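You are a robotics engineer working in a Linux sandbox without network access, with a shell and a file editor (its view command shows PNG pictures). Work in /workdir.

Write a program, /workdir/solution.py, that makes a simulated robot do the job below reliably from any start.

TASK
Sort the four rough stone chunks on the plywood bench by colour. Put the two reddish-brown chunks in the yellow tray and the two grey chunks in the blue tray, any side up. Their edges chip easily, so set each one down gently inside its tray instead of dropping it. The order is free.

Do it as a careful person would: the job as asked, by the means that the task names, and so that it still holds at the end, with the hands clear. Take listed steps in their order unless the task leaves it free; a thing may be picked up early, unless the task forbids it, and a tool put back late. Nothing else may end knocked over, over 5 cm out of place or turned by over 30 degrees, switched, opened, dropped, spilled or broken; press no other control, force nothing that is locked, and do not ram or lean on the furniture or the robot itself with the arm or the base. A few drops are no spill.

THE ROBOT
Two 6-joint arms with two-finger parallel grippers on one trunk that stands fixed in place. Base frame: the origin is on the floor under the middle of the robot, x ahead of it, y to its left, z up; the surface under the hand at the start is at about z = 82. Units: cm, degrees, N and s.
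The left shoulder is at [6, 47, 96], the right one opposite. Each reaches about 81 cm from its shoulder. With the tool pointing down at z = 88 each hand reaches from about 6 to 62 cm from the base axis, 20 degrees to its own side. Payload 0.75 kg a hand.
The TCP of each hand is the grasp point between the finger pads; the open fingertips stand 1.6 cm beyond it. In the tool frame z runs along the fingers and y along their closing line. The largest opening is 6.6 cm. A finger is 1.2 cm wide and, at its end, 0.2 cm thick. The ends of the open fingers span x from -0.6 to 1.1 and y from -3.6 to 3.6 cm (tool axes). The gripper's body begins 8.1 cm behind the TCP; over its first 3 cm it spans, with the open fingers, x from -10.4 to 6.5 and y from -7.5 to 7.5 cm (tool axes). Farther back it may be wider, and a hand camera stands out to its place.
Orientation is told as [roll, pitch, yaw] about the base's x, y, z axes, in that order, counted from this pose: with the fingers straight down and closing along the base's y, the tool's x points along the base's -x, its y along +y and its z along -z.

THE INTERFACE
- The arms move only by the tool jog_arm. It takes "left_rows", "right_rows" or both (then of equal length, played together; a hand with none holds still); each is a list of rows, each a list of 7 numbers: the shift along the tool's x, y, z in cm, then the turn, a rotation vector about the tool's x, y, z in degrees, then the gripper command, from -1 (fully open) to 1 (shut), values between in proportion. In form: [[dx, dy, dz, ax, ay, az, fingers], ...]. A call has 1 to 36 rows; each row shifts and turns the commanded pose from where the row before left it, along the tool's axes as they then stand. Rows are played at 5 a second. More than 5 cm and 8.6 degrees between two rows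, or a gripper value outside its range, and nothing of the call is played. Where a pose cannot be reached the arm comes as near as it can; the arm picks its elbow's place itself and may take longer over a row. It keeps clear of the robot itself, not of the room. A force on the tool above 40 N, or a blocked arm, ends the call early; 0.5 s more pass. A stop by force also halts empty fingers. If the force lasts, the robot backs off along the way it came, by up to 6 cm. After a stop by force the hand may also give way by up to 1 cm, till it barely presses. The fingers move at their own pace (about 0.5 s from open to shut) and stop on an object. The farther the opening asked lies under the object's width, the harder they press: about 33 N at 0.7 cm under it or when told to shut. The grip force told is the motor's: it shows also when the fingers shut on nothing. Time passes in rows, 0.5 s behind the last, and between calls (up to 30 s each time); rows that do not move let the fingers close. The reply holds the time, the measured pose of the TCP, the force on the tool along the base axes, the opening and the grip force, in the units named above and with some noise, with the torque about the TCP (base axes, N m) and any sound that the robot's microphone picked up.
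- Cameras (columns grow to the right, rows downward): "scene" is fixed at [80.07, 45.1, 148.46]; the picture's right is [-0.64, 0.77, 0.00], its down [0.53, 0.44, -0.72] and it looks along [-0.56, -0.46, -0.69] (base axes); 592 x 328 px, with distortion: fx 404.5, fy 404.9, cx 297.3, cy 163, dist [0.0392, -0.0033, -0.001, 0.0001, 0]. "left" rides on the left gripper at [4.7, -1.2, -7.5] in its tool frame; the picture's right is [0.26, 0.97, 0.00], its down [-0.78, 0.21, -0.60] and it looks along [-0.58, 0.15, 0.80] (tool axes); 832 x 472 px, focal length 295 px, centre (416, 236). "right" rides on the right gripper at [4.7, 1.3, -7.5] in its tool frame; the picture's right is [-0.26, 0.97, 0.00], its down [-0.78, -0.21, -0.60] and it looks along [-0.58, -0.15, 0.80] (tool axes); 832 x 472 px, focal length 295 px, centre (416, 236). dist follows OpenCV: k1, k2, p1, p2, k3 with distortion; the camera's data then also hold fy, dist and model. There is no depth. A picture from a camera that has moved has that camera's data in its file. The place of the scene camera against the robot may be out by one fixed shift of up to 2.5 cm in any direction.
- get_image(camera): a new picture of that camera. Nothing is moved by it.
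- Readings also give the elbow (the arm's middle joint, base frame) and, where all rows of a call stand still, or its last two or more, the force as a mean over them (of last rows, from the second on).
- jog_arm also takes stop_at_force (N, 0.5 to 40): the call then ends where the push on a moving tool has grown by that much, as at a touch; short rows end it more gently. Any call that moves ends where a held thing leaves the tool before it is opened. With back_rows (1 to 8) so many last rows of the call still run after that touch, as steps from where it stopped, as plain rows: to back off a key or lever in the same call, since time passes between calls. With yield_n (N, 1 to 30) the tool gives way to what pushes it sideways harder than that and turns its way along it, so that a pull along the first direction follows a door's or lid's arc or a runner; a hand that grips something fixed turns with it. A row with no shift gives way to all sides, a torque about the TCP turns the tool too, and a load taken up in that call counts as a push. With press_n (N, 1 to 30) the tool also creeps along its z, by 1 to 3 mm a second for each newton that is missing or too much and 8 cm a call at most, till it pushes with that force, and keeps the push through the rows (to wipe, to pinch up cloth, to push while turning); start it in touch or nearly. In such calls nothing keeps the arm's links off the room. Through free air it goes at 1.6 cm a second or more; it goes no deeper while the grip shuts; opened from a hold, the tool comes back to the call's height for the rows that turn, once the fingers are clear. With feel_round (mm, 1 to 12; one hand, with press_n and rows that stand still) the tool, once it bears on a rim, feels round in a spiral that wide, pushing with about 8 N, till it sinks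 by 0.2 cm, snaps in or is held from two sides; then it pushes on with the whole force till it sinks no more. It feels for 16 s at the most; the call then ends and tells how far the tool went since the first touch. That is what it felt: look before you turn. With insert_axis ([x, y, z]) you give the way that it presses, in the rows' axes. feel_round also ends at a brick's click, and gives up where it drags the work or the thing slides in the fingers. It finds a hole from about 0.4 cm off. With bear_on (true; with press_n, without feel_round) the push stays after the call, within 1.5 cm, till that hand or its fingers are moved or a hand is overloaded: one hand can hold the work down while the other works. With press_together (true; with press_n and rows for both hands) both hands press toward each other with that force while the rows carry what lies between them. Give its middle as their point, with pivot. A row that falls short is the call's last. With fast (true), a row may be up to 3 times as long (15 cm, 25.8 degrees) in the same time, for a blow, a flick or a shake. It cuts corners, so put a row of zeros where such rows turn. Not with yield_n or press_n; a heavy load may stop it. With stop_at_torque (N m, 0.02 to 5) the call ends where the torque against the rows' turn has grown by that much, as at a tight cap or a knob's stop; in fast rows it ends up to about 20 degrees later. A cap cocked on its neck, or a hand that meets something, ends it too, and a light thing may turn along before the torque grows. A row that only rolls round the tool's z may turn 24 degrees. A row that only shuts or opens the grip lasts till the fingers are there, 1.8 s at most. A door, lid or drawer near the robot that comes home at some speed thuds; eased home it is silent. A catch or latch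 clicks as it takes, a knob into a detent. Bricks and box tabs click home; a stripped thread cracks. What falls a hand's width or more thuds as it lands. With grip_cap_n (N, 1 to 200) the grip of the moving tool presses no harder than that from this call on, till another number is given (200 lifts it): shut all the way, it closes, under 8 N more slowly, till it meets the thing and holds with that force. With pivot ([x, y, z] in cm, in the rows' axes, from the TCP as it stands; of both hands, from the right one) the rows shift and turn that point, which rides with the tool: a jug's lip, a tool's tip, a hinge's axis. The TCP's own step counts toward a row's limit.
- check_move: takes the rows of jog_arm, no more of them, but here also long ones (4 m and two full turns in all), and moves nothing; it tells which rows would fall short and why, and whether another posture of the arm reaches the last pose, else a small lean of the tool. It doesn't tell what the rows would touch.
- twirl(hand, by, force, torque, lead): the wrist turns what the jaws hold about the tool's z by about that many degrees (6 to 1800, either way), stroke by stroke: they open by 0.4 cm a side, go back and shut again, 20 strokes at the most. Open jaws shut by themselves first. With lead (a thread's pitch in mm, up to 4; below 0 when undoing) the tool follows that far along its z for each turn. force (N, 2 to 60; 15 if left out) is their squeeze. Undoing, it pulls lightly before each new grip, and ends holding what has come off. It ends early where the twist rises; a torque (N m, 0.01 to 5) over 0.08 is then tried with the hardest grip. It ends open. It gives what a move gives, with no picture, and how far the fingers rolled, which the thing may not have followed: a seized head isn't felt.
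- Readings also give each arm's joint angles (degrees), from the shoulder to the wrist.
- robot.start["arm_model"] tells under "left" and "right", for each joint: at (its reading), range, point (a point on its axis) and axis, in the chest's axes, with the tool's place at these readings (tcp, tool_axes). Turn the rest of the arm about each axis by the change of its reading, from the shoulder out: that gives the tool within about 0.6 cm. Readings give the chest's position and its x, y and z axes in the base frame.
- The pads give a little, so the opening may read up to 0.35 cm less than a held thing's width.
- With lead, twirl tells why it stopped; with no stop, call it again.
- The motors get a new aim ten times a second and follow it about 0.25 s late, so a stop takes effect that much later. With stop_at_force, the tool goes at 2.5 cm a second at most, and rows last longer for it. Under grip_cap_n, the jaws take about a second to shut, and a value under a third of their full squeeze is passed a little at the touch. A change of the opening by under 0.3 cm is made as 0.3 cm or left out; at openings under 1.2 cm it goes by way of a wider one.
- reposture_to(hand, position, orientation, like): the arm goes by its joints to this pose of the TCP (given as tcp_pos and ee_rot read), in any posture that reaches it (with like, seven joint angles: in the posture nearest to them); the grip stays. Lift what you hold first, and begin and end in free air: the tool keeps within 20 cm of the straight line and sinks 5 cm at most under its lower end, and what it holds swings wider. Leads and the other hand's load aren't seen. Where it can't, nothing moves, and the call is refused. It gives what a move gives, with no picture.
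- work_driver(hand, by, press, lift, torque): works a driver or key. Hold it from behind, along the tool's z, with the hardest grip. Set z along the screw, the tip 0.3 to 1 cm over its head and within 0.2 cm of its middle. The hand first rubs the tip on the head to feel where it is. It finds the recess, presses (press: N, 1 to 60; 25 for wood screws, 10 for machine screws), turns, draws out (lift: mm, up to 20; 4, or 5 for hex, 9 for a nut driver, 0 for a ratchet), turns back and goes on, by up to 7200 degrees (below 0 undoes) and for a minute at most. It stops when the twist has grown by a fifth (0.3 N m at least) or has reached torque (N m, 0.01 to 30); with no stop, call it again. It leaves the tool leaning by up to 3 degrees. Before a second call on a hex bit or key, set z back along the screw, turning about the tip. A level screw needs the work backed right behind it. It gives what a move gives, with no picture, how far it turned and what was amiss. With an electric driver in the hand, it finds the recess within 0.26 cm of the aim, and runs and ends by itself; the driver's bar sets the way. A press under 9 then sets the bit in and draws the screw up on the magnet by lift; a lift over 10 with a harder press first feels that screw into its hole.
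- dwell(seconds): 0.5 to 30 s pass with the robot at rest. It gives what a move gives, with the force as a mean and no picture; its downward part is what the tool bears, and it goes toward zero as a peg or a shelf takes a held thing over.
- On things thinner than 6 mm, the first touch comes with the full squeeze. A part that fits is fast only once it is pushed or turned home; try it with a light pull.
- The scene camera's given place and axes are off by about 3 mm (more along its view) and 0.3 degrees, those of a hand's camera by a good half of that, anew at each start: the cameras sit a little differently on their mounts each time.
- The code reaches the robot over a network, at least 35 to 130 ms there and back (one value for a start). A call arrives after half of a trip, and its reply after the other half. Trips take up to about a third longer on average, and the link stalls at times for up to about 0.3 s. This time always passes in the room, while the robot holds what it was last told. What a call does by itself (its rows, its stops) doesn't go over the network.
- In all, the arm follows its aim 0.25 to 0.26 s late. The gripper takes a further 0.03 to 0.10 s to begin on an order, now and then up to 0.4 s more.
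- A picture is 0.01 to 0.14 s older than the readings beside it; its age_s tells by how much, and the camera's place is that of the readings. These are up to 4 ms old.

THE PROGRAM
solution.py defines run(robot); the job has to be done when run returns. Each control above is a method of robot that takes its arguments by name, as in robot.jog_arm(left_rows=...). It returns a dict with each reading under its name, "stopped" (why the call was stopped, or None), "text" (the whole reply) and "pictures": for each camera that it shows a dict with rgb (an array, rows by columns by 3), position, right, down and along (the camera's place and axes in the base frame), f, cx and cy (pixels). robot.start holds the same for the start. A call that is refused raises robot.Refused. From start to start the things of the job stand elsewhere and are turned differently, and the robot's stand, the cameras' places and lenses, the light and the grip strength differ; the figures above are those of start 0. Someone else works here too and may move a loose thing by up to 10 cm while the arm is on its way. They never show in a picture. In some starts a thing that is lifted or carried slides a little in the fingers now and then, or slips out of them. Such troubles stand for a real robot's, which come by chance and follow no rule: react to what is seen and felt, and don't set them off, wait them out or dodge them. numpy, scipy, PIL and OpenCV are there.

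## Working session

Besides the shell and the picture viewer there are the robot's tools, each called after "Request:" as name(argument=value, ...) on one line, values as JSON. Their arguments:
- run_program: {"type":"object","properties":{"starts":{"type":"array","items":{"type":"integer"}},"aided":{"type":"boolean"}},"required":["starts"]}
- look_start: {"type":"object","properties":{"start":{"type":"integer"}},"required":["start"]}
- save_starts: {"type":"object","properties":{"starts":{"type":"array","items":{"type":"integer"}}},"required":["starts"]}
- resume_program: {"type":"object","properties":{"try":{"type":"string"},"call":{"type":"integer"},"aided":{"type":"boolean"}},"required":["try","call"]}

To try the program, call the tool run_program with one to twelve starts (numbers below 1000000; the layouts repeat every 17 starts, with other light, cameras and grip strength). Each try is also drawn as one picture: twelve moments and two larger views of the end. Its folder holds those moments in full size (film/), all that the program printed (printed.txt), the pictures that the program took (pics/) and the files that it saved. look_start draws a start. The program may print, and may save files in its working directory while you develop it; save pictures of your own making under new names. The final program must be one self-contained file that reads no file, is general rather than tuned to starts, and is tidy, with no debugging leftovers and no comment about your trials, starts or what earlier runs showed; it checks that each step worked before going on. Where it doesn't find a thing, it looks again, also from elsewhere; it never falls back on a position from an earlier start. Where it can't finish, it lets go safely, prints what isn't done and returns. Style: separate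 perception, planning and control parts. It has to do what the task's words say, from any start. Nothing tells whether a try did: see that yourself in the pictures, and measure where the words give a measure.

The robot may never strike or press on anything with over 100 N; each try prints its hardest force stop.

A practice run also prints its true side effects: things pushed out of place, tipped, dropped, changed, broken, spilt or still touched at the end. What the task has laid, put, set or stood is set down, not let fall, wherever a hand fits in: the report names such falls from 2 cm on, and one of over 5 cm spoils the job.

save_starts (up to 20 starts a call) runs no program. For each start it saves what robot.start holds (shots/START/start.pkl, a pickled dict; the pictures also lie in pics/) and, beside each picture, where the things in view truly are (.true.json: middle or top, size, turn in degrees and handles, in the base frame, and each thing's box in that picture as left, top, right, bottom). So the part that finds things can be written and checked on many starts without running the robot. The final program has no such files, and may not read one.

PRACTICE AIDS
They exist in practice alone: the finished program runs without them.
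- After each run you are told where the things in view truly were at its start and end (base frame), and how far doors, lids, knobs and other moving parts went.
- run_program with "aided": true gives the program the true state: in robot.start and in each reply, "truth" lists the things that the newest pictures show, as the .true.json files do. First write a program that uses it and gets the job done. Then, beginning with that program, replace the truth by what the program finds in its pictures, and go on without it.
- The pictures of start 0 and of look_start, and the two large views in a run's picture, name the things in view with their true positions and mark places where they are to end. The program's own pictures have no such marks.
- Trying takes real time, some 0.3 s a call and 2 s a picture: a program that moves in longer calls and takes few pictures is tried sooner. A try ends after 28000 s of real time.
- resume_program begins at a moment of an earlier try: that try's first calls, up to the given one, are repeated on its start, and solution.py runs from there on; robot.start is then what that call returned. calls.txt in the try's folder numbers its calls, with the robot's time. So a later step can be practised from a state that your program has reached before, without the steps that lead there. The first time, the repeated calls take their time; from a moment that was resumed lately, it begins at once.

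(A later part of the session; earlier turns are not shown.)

```bash
cd /workdir && ls && cat mk.sh && wc -l src/*.py && cat src/p0_head.py src/p4_ctrl.py
```

```text
cand.py
col.py
dbg.py
dbg2.py
desc.py
dev_r610.py
ed.py
explib.py
feat.py
final_v1.py
final_v2.py
final_v3.py
final_v4.py
final_v5.py
final_v6.py
final_v7.py
fing.py
fitcam.py
hurdle.pkl
inj_drop.py
inj_drop2.py
inj_home.py
inj_r610.py
inj_resume.py
inject.py
lib.py
low.pkl
low4.pkl
low5.pkl
low6.pkl
m1.png
m2.png
mk.sh
mont.py
old
old2
pics
probe.py
probe_body.py
rank.txt
runs
shim.py
shots
show.py
show2.py
solution.py
src
src_v4
src_v5
src_v6
src_v7
stall.py
start0
t_610.py
t_610b.py
t_873.py
t_874.py
t_all.py
t_between.py
t_bot.py
t_desc.py
t_edge.py
t_edge2.py
t_feat.py
t_force.py
t_force2.py
t_force3.py
t_hand.py
t_high.py
t_hold.py
t_hurdle.py
t_list.py
t_low.py
t_low2.py
t_low3.py
t_low4.py
t_low5.py
t_low6.py
t_one.py
t_plan.py
t_rank.py
t_relay.py
t_roll.py
t_runs.py
t_sag.py
t_scene.py
t_scene2.py
t_seq.py
t_seq2.py
t_show.py
t_stop.py
t_stop2.py
t_tight.py
t_tray.py
t_wall.py
t_weight.py
t_yel.py
tr.sh
v_10213.png
v_10223.png
v_10223b.png
v_1207.png
v_1207b.png
v_2416.png
v_4648.png
v_force.png
v_one.png
v_tray.py
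vb.py
wall.pkl
weight.pkl
#!/bin/bash
cd /workdir; cat src/p*.py > solution.py; [ "$1" = final ] || cat shim.py >> solution.py; python -c "import solution" && wc -l solution.py
  123 src/p0_head.py
  311 src/p1_perc.py
   84 src/p2_tray.py
  259 src/p3_plan.py
  650 src/p4_ctrl.py
 1427 total
"""Sort the stone chunks by colour: reddish-brown to the yellow tray, grey to the blue tray.

Perception  finds chunks, trays and clutter in the scene and hand pictures.
Planning    chooses the arm, the grasp and the place where a chunk is set down.
Control     moves the arms, feels for touch and checks every step.

Lengths are in cm, angles in degrees, places in the base frame unless told otherwise.
"""
import itertools
from contextlib import suppress
from dataclasses import dataclass, replace
from functools import partial

import cv2
import numpy as np
from scipy.optimize import least_squares
from scipy.spatial.transform import Rotation

TRAY_FOR = {"red": "yellow", "grey": "blue"}
CHUNKS_PER_TRAY = 2

BENCH_Z = 82.0
WORK_AREA = ((24.0, 66.0), (-58.0, 58.0))      # x and y ranges that are searched
CHUNK_HEIGHT = 3.1
CHUNK_Z = BENCH_Z + CHUNK_HEIGHT / 2
TRAY_SIZE = np.array([15.0, 11.0, 4.0])
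TRAY_WALL = 0.4                                # also the thickness of its floor
RIM_Z = BENCH_Z + TRAY_SIZE[2]

MAX_GAP = 6.6
PAD = np.array([0.2, 0.0, 0.0])                # middle of the pads, tool frame
# Cuts through a finger from its tip up: tool z, x from, x to, and inner and outer
# face measured outward from half the gap.
FINGER = np.array([[1.6, -0.25, 0.85, 0.0, 0.2],
                   [-0.4, -1.0, 1.4, 0.15, 1.25],
                   [-2.7, -1.9, 2.0, 0.35, 2.4],
                   [-3.9, -2.3, 2.6, 0.45, 2.6],
                   [-5.2, -2.4, 2.6, 0.55, 2.7],
                   [-8.1, -1.9, 1.9, 0.8, 2.7]])
# The underside of the gripper's body, tool frame.
BODY = np.array([[x, y, -8.1] for x, y in ((6.5, 4), (3, 7.5), (-4, 7.5), (-10.4, 4),
                                           (-10.4, -4), (-4, -7.5), (3, -7.5), (6.5, -4))])


# ========================================================================= geometry

def turn(axes, degrees):
    return Rotation.from_euler(axes, degrees, degrees=True).as_matrix()


def flat_turn(degrees):
    cos, sin = direction(degrees)
    return np.array([[cos, -sin], [sin, cos]])


def lean(angles):
    """The rotation by a rotation vector in degrees; its z may be left out."""
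    return Rotation.from_rotvec(np.append(angles, 0.0)[:3], degrees=True).as_matrix()


def direction(degrees):
    return np.array([np.cos(np.radians(degrees)), np.sin(np.radians(degrees))])


def distance(a, b):
    return np.linalg.norm(a - b, axis=-1)


def at_height(points, z):
    return np.concatenate([points, np.full(np.shape(points)[:-1] + (1,), z)], axis=-1)


def nearest_half_turn(angle, wanted):
    """The angle, give or take half turns, that is nearest to the wanted one."""
    return wanted + (angle - wanted + 90) % 180 - 90


def in_work_area(point):
    return all(low < value < high for value, (low, high) in zip(point, WORK_AREA))


def grid(xs, ys):
    return np.array(list(itertools.product(xs, ys)), float)


def bench_grid(spacing):
    return grid(*(np.arange(low, high, spacing) for low, high in WORK_AREA))


def convex_hull(points):
    return points[cv2.convexHull(points.astype(np.float32), returnPoints=False)[:, 0]]


def polygon_area(polygon):
    return cv2.contourArea(polygon.astype(np.float32))


def polygon_centre(polygon):
    moments = cv2.moments(polygon.astype(np.float32))
    return np.array([moments["m10"], moments["m01"]]) / moments["m00"]


def along_polygon(corners, spacing):
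    """Points no farther than spacing apart round a closed polygon."""
    return np.vstack([np.linspace(a, b, int(distance(a, b) / spacing) + 1, endpoint=False)
                      for a, b in zip(corners, np.roll(corners, -1, axis=0))])


def distance_outside(polygon, points):
    """Signed distance of points from a convex polygon; below zero inside."""
    edges = np.roll(polygon, -1, axis=0) - polygon
    normals = edges[:, ::-1] * [1, -1] / np.linalg.norm(edges, axis=1, keepdims=True).clip(1e-9)
    normals *= np.sign(np.sum((polygon - polygon.mean(axis=0)) * normals, axis=1, keepdims=True))
    return np.max(points @ normals.T - np.sum(polygon * normals, axis=1), axis=-1)


def finger_corners(gap, side):
    """Corners of one finger's cuts in the tool frame, [cut, corner, xyz]; side is +1 or -1."""
    return np.array([[[x, side * (gap / 2 + y), z] for x, y in
                      ((x0, inner), (x1, inner), (x1, outer), (x0, outer))]
                     for z, x0, x1, inner, outer in FINGER])


# ========================================================================== control

TRAVEL_Z = 93.5              # an empty hand passes over everything near the chunks
OVER_RIM_Z = 91.0            # a loaded hand told to be this high clears a tray's rim, though it sags
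LOAD_ROOM = 1.8              # kept under a carried chunk
DOWN = np.array([0.0, 0.0, -1.0])
GRIP_FORCE = 30
MIN_BORNE_LAG = 0.6          # a hand that rests on something stays this far above its command
MAX_FREE_LAG = 1.9           # in free air it is never so far above it
TOUCH_FORCE = 8.0            # friction alone reads as less than this upward force
BORNE_FORCE = 20.0           # a finger that only slides past something reads as less than this
RAKE = 2.0                   # how far a chunk is drawn off a tray's wall
MAX_STEPS = 120
MAX_FAILURES = 4             # at one place on the bench
MAX_SLIDES = 3


class Trouble(Exception):
    """A step did not work as planned."""


@dataclass
class Load:
    chunk: Chunk
    grasp: Grasp
    hang: float              # how far the chunk's underside is below the TCP
    hurdle: float            # the height that it has to pass over


class Arm:
    """One arm with its gripper and camera."""

    def __init__(self, robot, side):
        self.robot, self.side, self.reading = robot, side, robot.start
        self.partner = None                      # the other arm
        self.reach = Reach(robot.start["arm_model"][side], np.array(robot.start["chest position"]))
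        picture = robot.start["pictures"][side]
        self.tint = wood_tint(picture)
        self.aim = self.measured                 # the commanded pose
        self.opening = MAX_GAP                   # the commanded gap
        self.eye = (np.array(picture["position"]) - self.aim.position) @ self.aim.axes

    @property
    def measured(self):
        position = np.array(self.reading[f"{self.side}_tcp_pos"])
        rotation = turn("xyz", self.reading[f"{self.side}_ee_rot"])
        yaw = np.degrees(np.arctan2(rotation[1, 0] - rotation[0, 1], rotation[0, 0] + rotation[1, 1]))
        heading = self.reach.heading(position)
        tilt = Rotation.from_matrix(rotation @ turn("z", -yaw)).as_rotvec(degrees=True)[:2]
        return Pose(position, heading + (yaw - heading + 180) % 360 - 180, tilt)

    @property
    def height(self):
        return self.reading[f"{self.side}_tcp_pos"][2]

    @property
    def upward_force(self):
        return self.reading[f"{self.side}_ft_force"][2]

    @property
    def gap(self):
        return self.reading[f"{self.side}_finger_gap"]

    @property
    def shut(self):
        return self.opening == 0

    @property
    def holding(self):
        return self.shut and self.gap > 1.8

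    def look(self):
        picture = self.robot.get_image(camera=self.side)["pictures"][self.side]
        pose = self.measured
        return View(picture, self.tint, (pose.position, pose.axes, self.gap, self.holding))

    def look_at(self, target, yaw, height, slope):
        self.travel(viewpoint(self.reach, self.eye, Pose.of(target, yaw), height, slope))
        return self.look()

    def _jog(self, poses, **options):
        """Go through the poses, one row each."""
        rows = []
        for before, after in zip([self.aim] + poses, poses):
            twist = Rotation.from_matrix(before.axes.T @ after.axes).as_rotvec(degrees=True)
            row = np.r_[(after.position - before.position) @ before.axes, twist, 1 - 2 * self.opening / MAX_GAP]
            rows.append(row.tolist())
        try:
            self.reading = self.robot.jog_arm(**{f"{self.side}_rows": rows}, **options)
        except self.robot.Refused as refusal:
            raise Trouble(f"a move of the {self.side} arm was refused: {refusal}") from refusal
        self.aim, self.partner.reading = poses[-1], self.reading
        if self.reading["stopped"]:              # a stop leaves both arms commanded where they are
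            self.aim, self.partner.aim = self.measured, self.partner.measured

    def _follow(self, poses):
        """Jog with the grip unchanged; returns why the call was stopped, if it was."""
        held = self.holding
        self._jog(poses)
        if held and not self.holding:
            raise Trouble("the chunk slipped out of the fingers")
        return self.reading["stopped"]

    def move(self, pose, step=3.0):
        """Go straight to the pose, leaning the hand as far as it takes to reach it."""
        start, pose = self.aim, self.reach.fitted(pose)
        turning = abs(pose.yaw - start.yaw) + distance(pose.tilt, start.tilt)
        count = int(max(distance(pose.position, start.position) / step, turning / 8)) + 1
        path = [start.towards(pose, k / count) for k in range(1, count + 1)] + [pose]
        for first in range(0, len(path), 36):
            stopped = self._follow(path[first:first + 36])
            if stopped:
                raise Trouble(f"the {self.side} arm was stopped: {stopped}")

    def rise(self, height=TRAVEL_Z):
        if self.aim.position[2] < height - 0.6:
            self.move(self.aim.raised_to(height), step=2.0)

    def travel(self, pose):
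        self.rise()
        if not self.holding:
            self.opening = MAX_GAP
        self.move(pose)

    def carry(self, load, pose):
        """Bring a chunk over to the pose. It chips if it falls, so it stays as low as it can."""
        self.rise(OVER_RIM_Z)
        sag = self.aim.position[2] - self.height
        self.rise(load.hurdle + LOAD_ROOM + load.hang + sag)
        if load.hurdle > RIM_Z:
            self.move(pose.raised_to(self.aim.position[2]))
        self.move(pose.raised_to(OVER_RIM_Z))

    def park(self):
        position = self.reach.shoulder * [1, 0.9, 1] + [24, 0, 10]
        if distance(self.aim.position, position) > 1:
            self.travel(Pose.of(position, 0.0))

    def set_gap(self, opening):
        self.opening = float(np.clip(opening, 0, MAX_GAP))
        self._jog([self.aim] * 2, grip_cap_n=GRIP_FORCE)

    def feel_down(self, pose, way, lowest):
        """Step along the way toward the pose till something bears the hand, or down to lowest.

        Friction in the joints blurs the force readings, so a touch is told by the hand ceasing
        to follow, and sooner where the force agrees. Returns whether there was one.
        """
        def on_way(z):
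            return pose.shifted(way * (z - pose.position[2]) / way[2])

        pose = replace(pose, tilt=self.reach.fitted(on_way(self.aim.position[2])).tilt)
        pose = self.reach.fitted(pose)
        self.move(on_way(self.aim.position[2]), step=1.5)
        following, stalls = False, 0
        while self.height > lowest:
            before = self.height
            wary = stalls or following and self.upward_force > TOUCH_FORCE
            step = np.clip((before - pose.position[2] - 0.5) / 2, 0.25, 0.25 if wary else 1.0)
            stopped = self._follow([on_way(self.aim.position[2] - step)])
            share, lag = (before - self.height) / step, self.height - self.aim.position[2]
            following = following or share > 0.6
            stalls = stalls + 1 if following and share < 0.35 else 0
            stalled = stalls >= (2 if self.upward_force > TOUCH_FORCE else 4) or self.upward_force > BORNE_FORCE
            if stopped or lag > (MIN_BORNE_LAG if stalled else MAX_FREE_LAG):
                self._follow([self.aim.shifted(-0.6 * way)])
                return True
        return False

    def let_go(self):
        """Open just enough to leave the chunk where it lies, and draw the fingers off it."""
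        self.set_gap(self.gap + RELEASE_OPENING)
        self.rise()


class World:
    """What is known of the trays and the chunks."""

    def __init__(self):
        self.trays = {}                          # by the colour of the chunks that belong in them
        self.lost = set(TRAY_FOR)                # trays that have to be searched for
        self.located = set()                     # trays that a hand has seen from near
        self.checked = set()                     # trays looked into since the last grasp
        self.homes = {}                          # the trays as they stood before a chunk slipped
        self.skews = {}                          # how a hand over each tray is turned from its readings
        self.settled = {colour: [] for colour in TRAY_FOR}       # chunks that are to stay in their tray
        self.fallen = []                         # those of them that were not set down
        self.loose = []                          # all other chunks
        self.on_bench = []                       # points known to lie over the bench
        self.mirages = []                        # places where a close look found no chunk
        self.failures = []                       # place and heading of each grasp that failed

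    def missing(self, colour):
        return CHUNKS_PER_TRAY - len(self.settled[colour])

    def done(self):
        return all(colour in self.checked and self.missing(colour) <= 0 for colour in TRAY_FOR)

    def knocked_aside(self):
        return [colour for colour, home in self.homes.items()
                if colour not in self.lost and not self.trays[colour].is_near(home, 3.0, 18)]
< truncated lines 445-597 >
...f.world
        for _ in range(3):
            expected = chunk
            heading = arm.reach.heading(chunk.centre)
            view = arm.look_at(at_height(chunk.centre, CHUNK_Z), heading, height=98, slope=0.42)
            world.forget(expected, 0.1)
            chunk = self.match(view, expected, 12)
            if chunk and chunk.in_tray:
                colour = min(world.trays, key=lambda colour: distance(world.trays[colour].centre, chunk.centre))
                fit = fit_tray([view], TRAY_FOR[colour], world.trays[colour])
                if fit:
                    world.remember_tray(colour, fit.tray)
                    world.forget(chunk, 0.1)
                    chunk = self.match(view, expected, 12, fit.camera)
            if chunk is None:
                world.mirages.append(expected.centre)
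                world.checked.clear()
                raise Trouble("no chunk lies where one was expected")
            if chunk.whole and distance(chunk.centre, expected.centre) < 4.5:
                break
        world.on_bench.append(chunk.centre)
        return view, chunk

    def find_tray(self, arm, load):
        """Carry a chunk to its tray and look at the near end, which is all that shows past the chunk."""
        world, colour = self.world, load.chunk.colour
        for _ in range(4):
            tray = world.trays[colour]
            end = Pose.of(at_height(tray.near_end, RIM_Z), tray.yaw, load.grasp.pitch, load.grasp.roll)
            arm.carry(load, viewpoint(arm.reach, arm.eye, end, OVER_RIM_Z, slope=0.1))
            view = arm.look()
            fit = fit_tray([view], tray.colour, tray, world.skews.get(colour))
            if fit and fit.doubt < 2.5 and fit.tray.is_near(tray, 3.0, 20):
                world.remember_tray(colour, fit.tray)
                return view, fit
            fit = fit or fit_tray([self.scene_view()], tray.colour, tray)
            if fit is None:
                break
            back = 4 * (fit.doubt > 2.5) * direction(fit.tray.yaw)       # the hand may have passed the end
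            world.remember_tray(colour, replace(fit.tray, centre=fit.tray.centre - back))
        raise Trouble(f"the {TRAY_FOR[colour]} tray was not found")

    def find_stopover(self, arm, owner, chunk, grasp):
        """Choose a free place on the bench, look at it, and choose again by what is seen."""
        plan = partial(plan_stopover, arm.reach, owner.reach, chunk, grasp, *self.world.obstacles(chunk),
                       convex_hull(np.array(self.world.on_bench)))
        place = plan()
        if place is None:
            raise Trouble("no place on the bench lies within reach of both hands")
        return plan(arm.look_at(at_height(place[0], CHUNK_Z), arm.reach.heading(place[0]), height=102, slope=0.35))

    # ---- taking

    def line_up(self, arm, chunk, grasp, floor):
        """Close in on the chunk along the fingers' line; returns it, the grasping pose and the way."""
        sightings = []
        for above in (14.5, 7.2):
            attitude = Pose.of(at_height(chunk.centre, floor + CHUNK_HEIGHT / 2), grasp.yaw, grasp.pitch, grasp.roll)
            arm.move(viewpoint(arm.reach, PAD, attitude, floor + above, slope=0.0))
            view = arm.look()
            chunk = self.match(view, chunk, 3.0, sure=True)
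            if chunk is None:
                raise Trouble("the chunk is no longer where it was")
            sightings.append((view, chunk))
        found = triangulate(sightings)
        if found is None:
            raise Trouble("the chunk has moved between two looks")
        skew, centre = found
        pose, tray = grasp.pose(centre, floor=floor), self.world.tray_round(chunk)
        fit = tray and fit_tray([view], tray.colour, tray)
        if fit:
            pose = within_walls(pose, grasp.opening, fit.tray)
        return replace(chunk, centre=centre), replace(pose, tilt=pose.tilt - skew), pose.axes[:, 2]

    def check_walls(self, arm, view, chunk):
        """Make sure that closing the fingers will not catch a tray's wall along with the chunk."""
        tips = arm.measured.fingertips(arm.gap)
        for tray in self.world.trays.values():
            if tray.depth_inside(chunk.centre) < -6:
                continue
            fit = fit_tray([view], tray.colour, tray)
            if fit is None and tray.holds(chunk):
                raise Trouble("the walls round the chunk do not show")
            if fit and clearance(tips, chunk.centre, [fit.tray], []).min() < WALL_MARGIN:
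                raise Trouble("a tray's wall may stand between the fingers")

    @staticmethod
    def rake(arm, chunk, tray):
        """With a finger that has come down between the chunk and a wall, draw the chunk off that wall."""
        across = arm.aim.axes[:, 1] * [1, 1, 0]
        if arm.measured.fingertips(arm.gap)[:, 2].max() < RIM_Z - 0.3:
            arm.move(arm.aim.shifted(RAKE * np.sign(across[:2] @ (tray.centre - chunk.centre)) * across), step=0.4)

    def pick(self, arm, chunk, grasp):
        """Grasp the chunk; returns the TCP's height over the floor that it lies on."""
        tray = self.world.tray_round(chunk)
        floor = BENCH_Z + TRAY_WALL * bool(tray)
        chunk, pose, way = self.line_up(arm, chunk, grasp, floor)
        self.world.checked.clear()
        arm.opening = grasp.opening
        arm.feel_down(pose, way, lowest=pose.position[2] + 0.45)
        if arm.height > pose.position[2] + 1.1:
            if tray:
                self.rake(arm, chunk, tray)
            raise Trouble("a finger came down on something")
        view = arm.look()
        if not view.stone_between_fingers(chunk.colour):
            raise Trouble("the chunk is not between the fingers")
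        self.check_walls(arm, view, chunk)
        arm.set_gap(0)
        if not arm.holding or arm.gap < grasp.width - 1.5:
            arm.set_gap(grasp.opening)
            raise Trouble("the fingers did not close on the chunk")
        self.world.forget(chunk, 3.0)
        return arm.height - floor

    def leave_edge(self, arm, load):
        """Bring a chunk that lay near the bench's front edge in over the bench."""
        inward = min(np.mean(self.world.on_bench, axis=0)[0] - load.chunk.centre[0], 5.0)
        if inward > 1 and not self.world.tray_round(load.chunk):
            arm.carry(load, arm.aim.shifted([inward, 0, 0]))

    # ---- setting down

    def lower(self, arm, pose):
        """Lower the held chunk until it rests, at about this pose."""
        if not arm.feel_down(pose, DOWN, lowest=pose.position[2] - 1.8):
            raise Trouble("nothing was felt where the chunk should come to rest")
        if arm.height > pose.position[2] + 1.6:
            raise Trouble("the chunk came down on something")

    def put_in_tray(self, arm, load):
        world, colour, grasp = self.world, load.chunk.colour, load.grasp
        view, fit = self.find_tray(arm, load)
        views = [view]
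        for _ in range(3):
            inside = [other for other in world.chunks() if fit.tray.depth_inside(other.centre) > 0]
            place = plan_set_down(arm.reach, fit.tray, grasp, arm.gap, inside, last=world.missing(colour) == 1)
            if place is None:
                world.loose, world.settled[colour] = world.loose + world.settled[colour], []
                raise Trouble("what lies in the tray leaves no room")
            pose = grasp.pose(*place)
            pose = replace(pose, tilt=pose.tilt - fit.skew[:2])
            if distance(pose.position[:2], arm.measured.position[:2]) < 1.5:
                break
            arm.move(pose.raised_to(OVER_RIM_Z))
            views.append(arm.look())
            fit = fit_tray(views, fit.tray.colour, fit.tray, world.skews.get(colour))
            if fit is None:
                raise Trouble("the tray has moved")
            world.remember_tray(colour, fit.tray)
        self.lower(arm, pose.raised_to(BENCH_Z + TRAY_WALL + load.hang))
        fit = fit_tray([arm.look()], fit.tray.colour, fit.tray)
        if fit is None or fit.tray.depth_inside(place[0]) < 1.5:
            raise Trouble("the tray is not round the chunk")
        arm.let_go()
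        world.settled[colour].append(replace(load.chunk, centre=place[0], shape=grasp.shape @ flat_turn(place[1]).T))

    def put_on_bench(self, arm, load, spot, yaw):
        pose = load.grasp.pose(spot, yaw)
        arm.carry(load, pose)
        self.lower(arm, pose.raised_to(BENCH_Z + load.hang))
        arm.let_go()

    @staticmethod
    def unload(arm, steps):
        """Try the steps in turn till the hand is empty; if all fail, let go only where the chunk rests."""
        for step in steps:
            try:
                step()
            except Trouble as trouble:
                print(trouble)
            if not arm.holding:
                return
        with suppress(Trouble):
            arm.feel_down(arm.aim.raised_to(CHUNK_Z), DOWN, lowest=BENCH_Z)
        arm.let_go()

    def slide_back(self, colour):
        """Take a tray that a slipped chunk has knocked aside by its wall, and slide it to where it stood."""
        world = self.world
        tray, home = world.trays[colour], world.homes[colour]
        arm = self.use(self.arm_at(tray.centre))
        others = [other for other in world.trays.values() if other is not tray]
        start, end = plan_slide(arm.reach, tray, home, others, world.chunks())
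        arm.travel(start.raised_to(TRAVEL_Z))
        arm.opening = WALL_OPENING
        world.doubt_tray(colour)
        if arm.feel_down(start, DOWN, lowest=RIM_Z):
            raise Trouble("a finger came down on something")
        try:
            arm.set_gap(0)
            if not 0.1 < arm.gap < TRAY_WALL + 0.5:
                raise Trouble("the fingers did not close on the tray's wall")
            arm.move(end.raised_to(arm.aim.position[2]), step=0.6)
            world.remember_tray(colour, home)
        finally:
            arm.let_go()

    # ---- the job

    def owner(self, chunk):
        return self.arm_at(self.world.trays[chunk.colour].centre)

    def is_handy(self, chunk):
        """Whether the tray's arm can grasp the chunk upright enough to set it into the tray."""
        return self.owner(chunk).reach.pitch_needed(chunk.centre) <= MAX_TRAY_PITCH - 3

    def carrier(self, chunk):
        """The arm that is to take the chunk."""
        return self.owner(chunk) if self.is_handy(chunk) else self.arm_at(chunk.centre)

    def next_chunk(self):
        """The loose chunk that is easiest to bring to its tray."""
        world = self.world

        def effort(chunk):
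            pitch = self.owner(chunk).reach.pitch_needed(chunk.centre)
            return len(world.failed_yaws(chunk)), not world.tray_round(chunk), pitch // 8, chunk.colour, pitch

        wanted = [chunk for chunk in world.loose if chunk.colour not in world.lost and world.missing(chunk.colour) > 0]
        return min((chunk for chunk in wanted if effort(chunk)[0] < MAX_FAILURES), key=effort, default=None)

    def move_chunk(self, chunk):
        """Bring a chunk into its tray or, if it lies too far for that, nearer to the tray's arm."""
        world = self.world
        arm = self.use(self.carrier(chunk))
        view, chunk = self.find_chunk(arm, chunk)
        if self.carrier(chunk) is not arm:       # change arms once only: they may never agree on its place
            arm = self.use(self.carrier(chunk))
            view, chunk = self.find_chunk(arm, chunk)
        direct = arm is self.owner(chunk) and self.is_handy(chunk)
        grasp = plan_grasp(arm.reach, chunk, MAX_TRAY_PITCH if direct else MAX_PITCH, view,
                           world.failed_yaws(chunk), *world.obstacles(chunk))
        world.failures.append((chunk.centre, grasp.yaw if grasp else 0.0))
        if grasp is None:
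            raise Trouble("the chunk is out of reach")
        stopover = None if direct else self.find_stopover(arm, self.owner(chunk), chunk, grasp)
        goal = world.trays[chunk.colour].near_end if direct else stopover[0]
        hurdle = plan_hurdle(view, chunk, goal, np.array(world.on_bench), *world.obstacles(chunk))
        load = Load(chunk, grasp, self.pick(arm, chunk, grasp), hurdle)
        world.failures.pop()
        trays = {colour: world.trays[colour] for colour in world.located}

        deliver = partial(self.put_in_tray, arm, load) if direct else partial(self.put_on_bench, arm, load, *stopover)
        spots = np.linspace(chunk.centre, np.mean(world.on_bench, axis=0), 4)
        put_back = [partial(self.put_on_bench, arm, load, spot, grasp.yaw) for spot in spots]
        self.unload(arm, [partial(self.leave_edge, arm, load), deliver, deliver] + put_back)
        world.remember([replace(chunk, centre=arm.measured.position[:2])])
        if arm.shut:                             # the chunk was not let go but slipped
            world.homes = {**trays, **world.homes}
        if direct:
            world.located.discard(chunk.colour)

    def sort(self):
        """Check trays, move chunks and search for what is missing, till nothing is left to do."""
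        world = self.world
        lookouts = grid((42, 54, 33), (8, -8, 24, -24, 42, -42))
        searches = [self.survey] + [partial(self.scan, point) for point in lookouts]
        untried, slides = 2 * searches, 0
        for _ in range(MAX_STEPS):
            chunk = self.next_chunk()
            due = sorted(set(TRAY_FOR) - world.lost - (world.located if chunk else world.checked))
            try:
                if due:
                    self.inspect_tray(min(due, key=lambda colour: colour in world.located))
                elif chunk and world.is_stuck(chunk):
                    world.leave_in_tray(chunk)
                elif chunk:
                    self.move_chunk(chunk)
                    untried = 2 * searches
                elif untried and not world.done():
                    untried.pop(0)()
                elif world.knocked_aside() and slides < MAX_SLIDES:
                    slides += 1
                    self.slide_back(world.knocked_aside()[0])
                else:
                    return
            except Trouble as trouble:
                print(trouble)


def run(robot):
    sorter = Sorter(robot)
    sorter.sort()
    try:
        sorter.use(None)
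    except Trouble as trouble:
        print(trouble)
    for colour, tray in TRAY_FOR.items():
        count = len(sorter.world.settled[colour])
        outcome = "Done" if count >= CHUNKS_PER_TRAY and colour in sorter.world.checked else "Not done"
        print(f"{outcome}: {count} of {CHUNKS_PER_TRAY} {colour} chunks are known to lie in the {tray} tray.")
    for chunk in sorter.world.fallen:
        print(f"Not done: a {chunk.colour} chunk fell into its tray and could not be taken up again to be set down.")
    for colour in sorter.world.knocked_aside():
        print(f"Not done: the {TRAY_FOR[colour]} tray is not back where it stood.")
```

```bash
cd /workdir && sed -n 195,360p src/p4_ctrl.py
```

```text
    def done(self):
        return all(colour in self.checked and self.missing(colour) <= 0 for colour in TRAY_FOR)

    def knocked_aside(self):
        return [colour for colour, home in self.homes.items()
                if colour not in self.lost and not self.trays[colour].is_near(home, 3.0, 18)]

    def chunks(self):
        return self.loose + [chunk for chunks in self.settled.values() for chunk in chunks]

    def obstacles(self, chunk):
        """The trays, and the chunks other than this one."""
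        others = [other for other in self.chunks() if distance(other.centre, chunk.centre) > 3]
        return list(self.trays.values()), others

    def failed_yaws(self, chunk):
        return [yaw for place, yaw in self.failures if distance(chunk.centre, place) < 4]

    def is_stuck(self, chunk):
        """Whether the chunk has fallen into its own tray, and grasps keep failing there."""
        tray = self.trays[chunk.colour]
        return tray.holds(chunk) and sum(tray.depth_inside(place) > 0 for place, _ in self.failures) >= MAX_FAILURES - 1

    def is_settled(self, chunk):
        return any(distance(chunk.centre, other.centre) < 3.2 for other in self.settled[chunk.colour])

    def tray_round(self, chunk):
        return next((tray for tray in self.trays.values() if tray.holds(chunk)), None)

    def forget(self, chunk, radius=4.5):
        self.loose = [other for other in self.loose
                      if other.colour != chunk.colour or distance(other.centre, chunk.centre) > radius]

    def remember(self, chunks):
        for chunk in chunks:
            self.forget(chunk)
        self.loose += [chunk for chunk in chunks if not self.is_settled(chunk)]

    def leave_in_tray(self, chunk):
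        self.forget(chunk, 3.0)
        self.settled[chunk.colour].append(chunk)
        self.fallen.append(chunk)

    def remember_tray(self, colour, tray):
        if colour in self.trays:
            self.settled[colour] = [self.trays[colour].carries(chunk, tray) for chunk in self.settled[colour]]
        self.trays[colour] = tray
        self.lost.discard(colour)

    def doubt_tray(self, colour):
        self.located.discard(colour)
        self.checked.discard(colour)


class Sorter:
    """Looks for trays and chunks and moves the chunks one by one."""

    def __init__(self, robot):
        self.robot, self.world = robot, World()
        self.arms = left, right = Arm(robot, "left"), Arm(robot, "right")
        left.partner, right.partner = right, left
        self.scene_tint = wood_tint(robot.start["pictures"]["scene"])

    def arm_at(self, point):
        return min(self.arms, key=lambda arm: distance(arm.reach.shoulder[:2], point))

    def use(self, arm):
        """Get every other arm out of the way."""
        for other in self.arms:
            if other is not arm:
                other.park()
        return arm

    # ---- looking

    def scene_view(self):
        return View(self.robot.get_image(camera="scene")["pictures"]["scene"], self.scene_tint)

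    def survey(self):
        """Take rough places of trays and chunks from the scene camera."""
        world = self.world
        self.use(None)
        view = self.scene_view()
        chunks = [chunk for chunk in view.chunks() if all(distance(chunk.centre, p) > 3 for p in world.mirages)]
        for colour in TRAY_FOR:
            fit = fit_tray([view], TRAY_FOR[colour])
            if fit:
                chunks = [chunk for chunk in chunks if fit.tray.depth_inside(chunk.centre) < 0]
                if colour in world.lost or distance(fit.tray.centre, world.trays[colour].centre) > 5:
                    world.remember_tray(colour, fit.tray)
                    world.doubt_tray(colour)
        for colour in TRAY_FOR:
            world.remember([chunk for chunk in chunks if chunk.colour == colour][:world.missing(colour)])

    def scan(self, point):
        """Look over one part of the bench with a hand."""
        world = self.world
        view = self.use(self.arm_at(point)).look_at(at_height(point, CHUNK_Z), 0.0, height=104, slope=0.35)
        for colour in list(world.lost):
            fit = fit_tray([view], TRAY_FOR[colour])
            if fit:
                world.remember_tray(colour, fit.tray)
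        world.remember([chunk for chunk in view.chunks() if not chunk.in_tray and distance(chunk.centre, point) < 22])

    def look_into(self, colour, swing):
        """Locate a tray with an empty hand, turned by swing from its length; returns the chunks in and round it."""
        world = self.world
        for _ in range(3):
            tray = world.trays[colour]
            arm = self.use(self.arm_at(tray.centre))
            heading = arm.reach.heading(tray.centre)
            tray = replace(tray, yaw=nearest_half_turn(tray.yaw, heading))
            yaw = nearest_half_turn(tray.yaw + swing, heading)
            view = arm.look_at(at_height(tray.centre, RIM_Z), yaw, height=100, slope=0.42)
            fit = fit_tray([view], tray.colour, tray)
            if fit is None:
                world.lost.add(colour)
                world.doubt_tray(colour)
                raise Trouble(f"the {tray.colour} tray is not where it was")
            world.remember_tray(colour, fit.tray)
            if swing == 0:
                world.skews[colour] = fit.skew
            if fit.tray.is_near(tray, 4.0, 20):
                break
        return [chunk for chunk in view.chunks(fit.camera) if fit.tray.depth_inside(chunk.centre) > -6]

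    def inspect_tray(self, colour):
        """See where a tray stands and what lies in it; if that is less than expected, also from its side."""
        world = self.world

        def count(chunks):
            return sum(map(world.trays[colour].holds, chunks))

        expected, chunks = count(world.chunks()), self.look_into(colour, 0)
        if count(chunks) < expected:
            chunks = max(chunks, self.look_into(colour, 90), key=count)
        tray = world.trays[colour]
        world.settled[colour] = [chunk for chunk in chunks
                                 if chunk.colour == colour and tray.holds(chunk) and world.is_settled(chunk)]
        world.loose = [chunk for chunk in world.loose if not tray.holds(chunk)]
        world.remember(chunks)
        world.on_bench += list((tray.corners() + 3 * tray.centre) / 4)
        world.located.add(colour)
        world.checked.add(colour)

    def match(self, view, expected, radius, camera=None, sure=False):
        """The loose chunk of the expected one's colour that the view shows nearest to it."""
        world = self.world
        chunks = [chunk for chunk in view.chunks(camera, expected if sure else None)
                  if distance(chunk.centre, expected.centre) < 14]
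        near = [chunk for chunk in chunks if chunk.colour == expected.colour and not world.is_settled(chunk)
                and distance(chunk.centre, expected.centre) < radius]
        found = min(near, key=lambda chunk: distance(chunk.centre, expected.centre), default=None)
        world.remember([chunk for chunk in chunks if chunk is found or chunk.whole and not chunk.in_tray])
        return found

    def find_chunk(self, arm, chunk):
        """Look at a chunk from above and behind, so that what stands round it shows too."""
        world = self.world
        for _ in range(3):
            expected = chunk
            heading = arm.reach.heading(chunk.centre)
            view = arm.look_at(at_height(chunk.centre, CHUNK_Z), heading, height=98, slope=0.42)
            world.forget(expected, 0.1)
            chunk = self.match(view, expected, 12)
```

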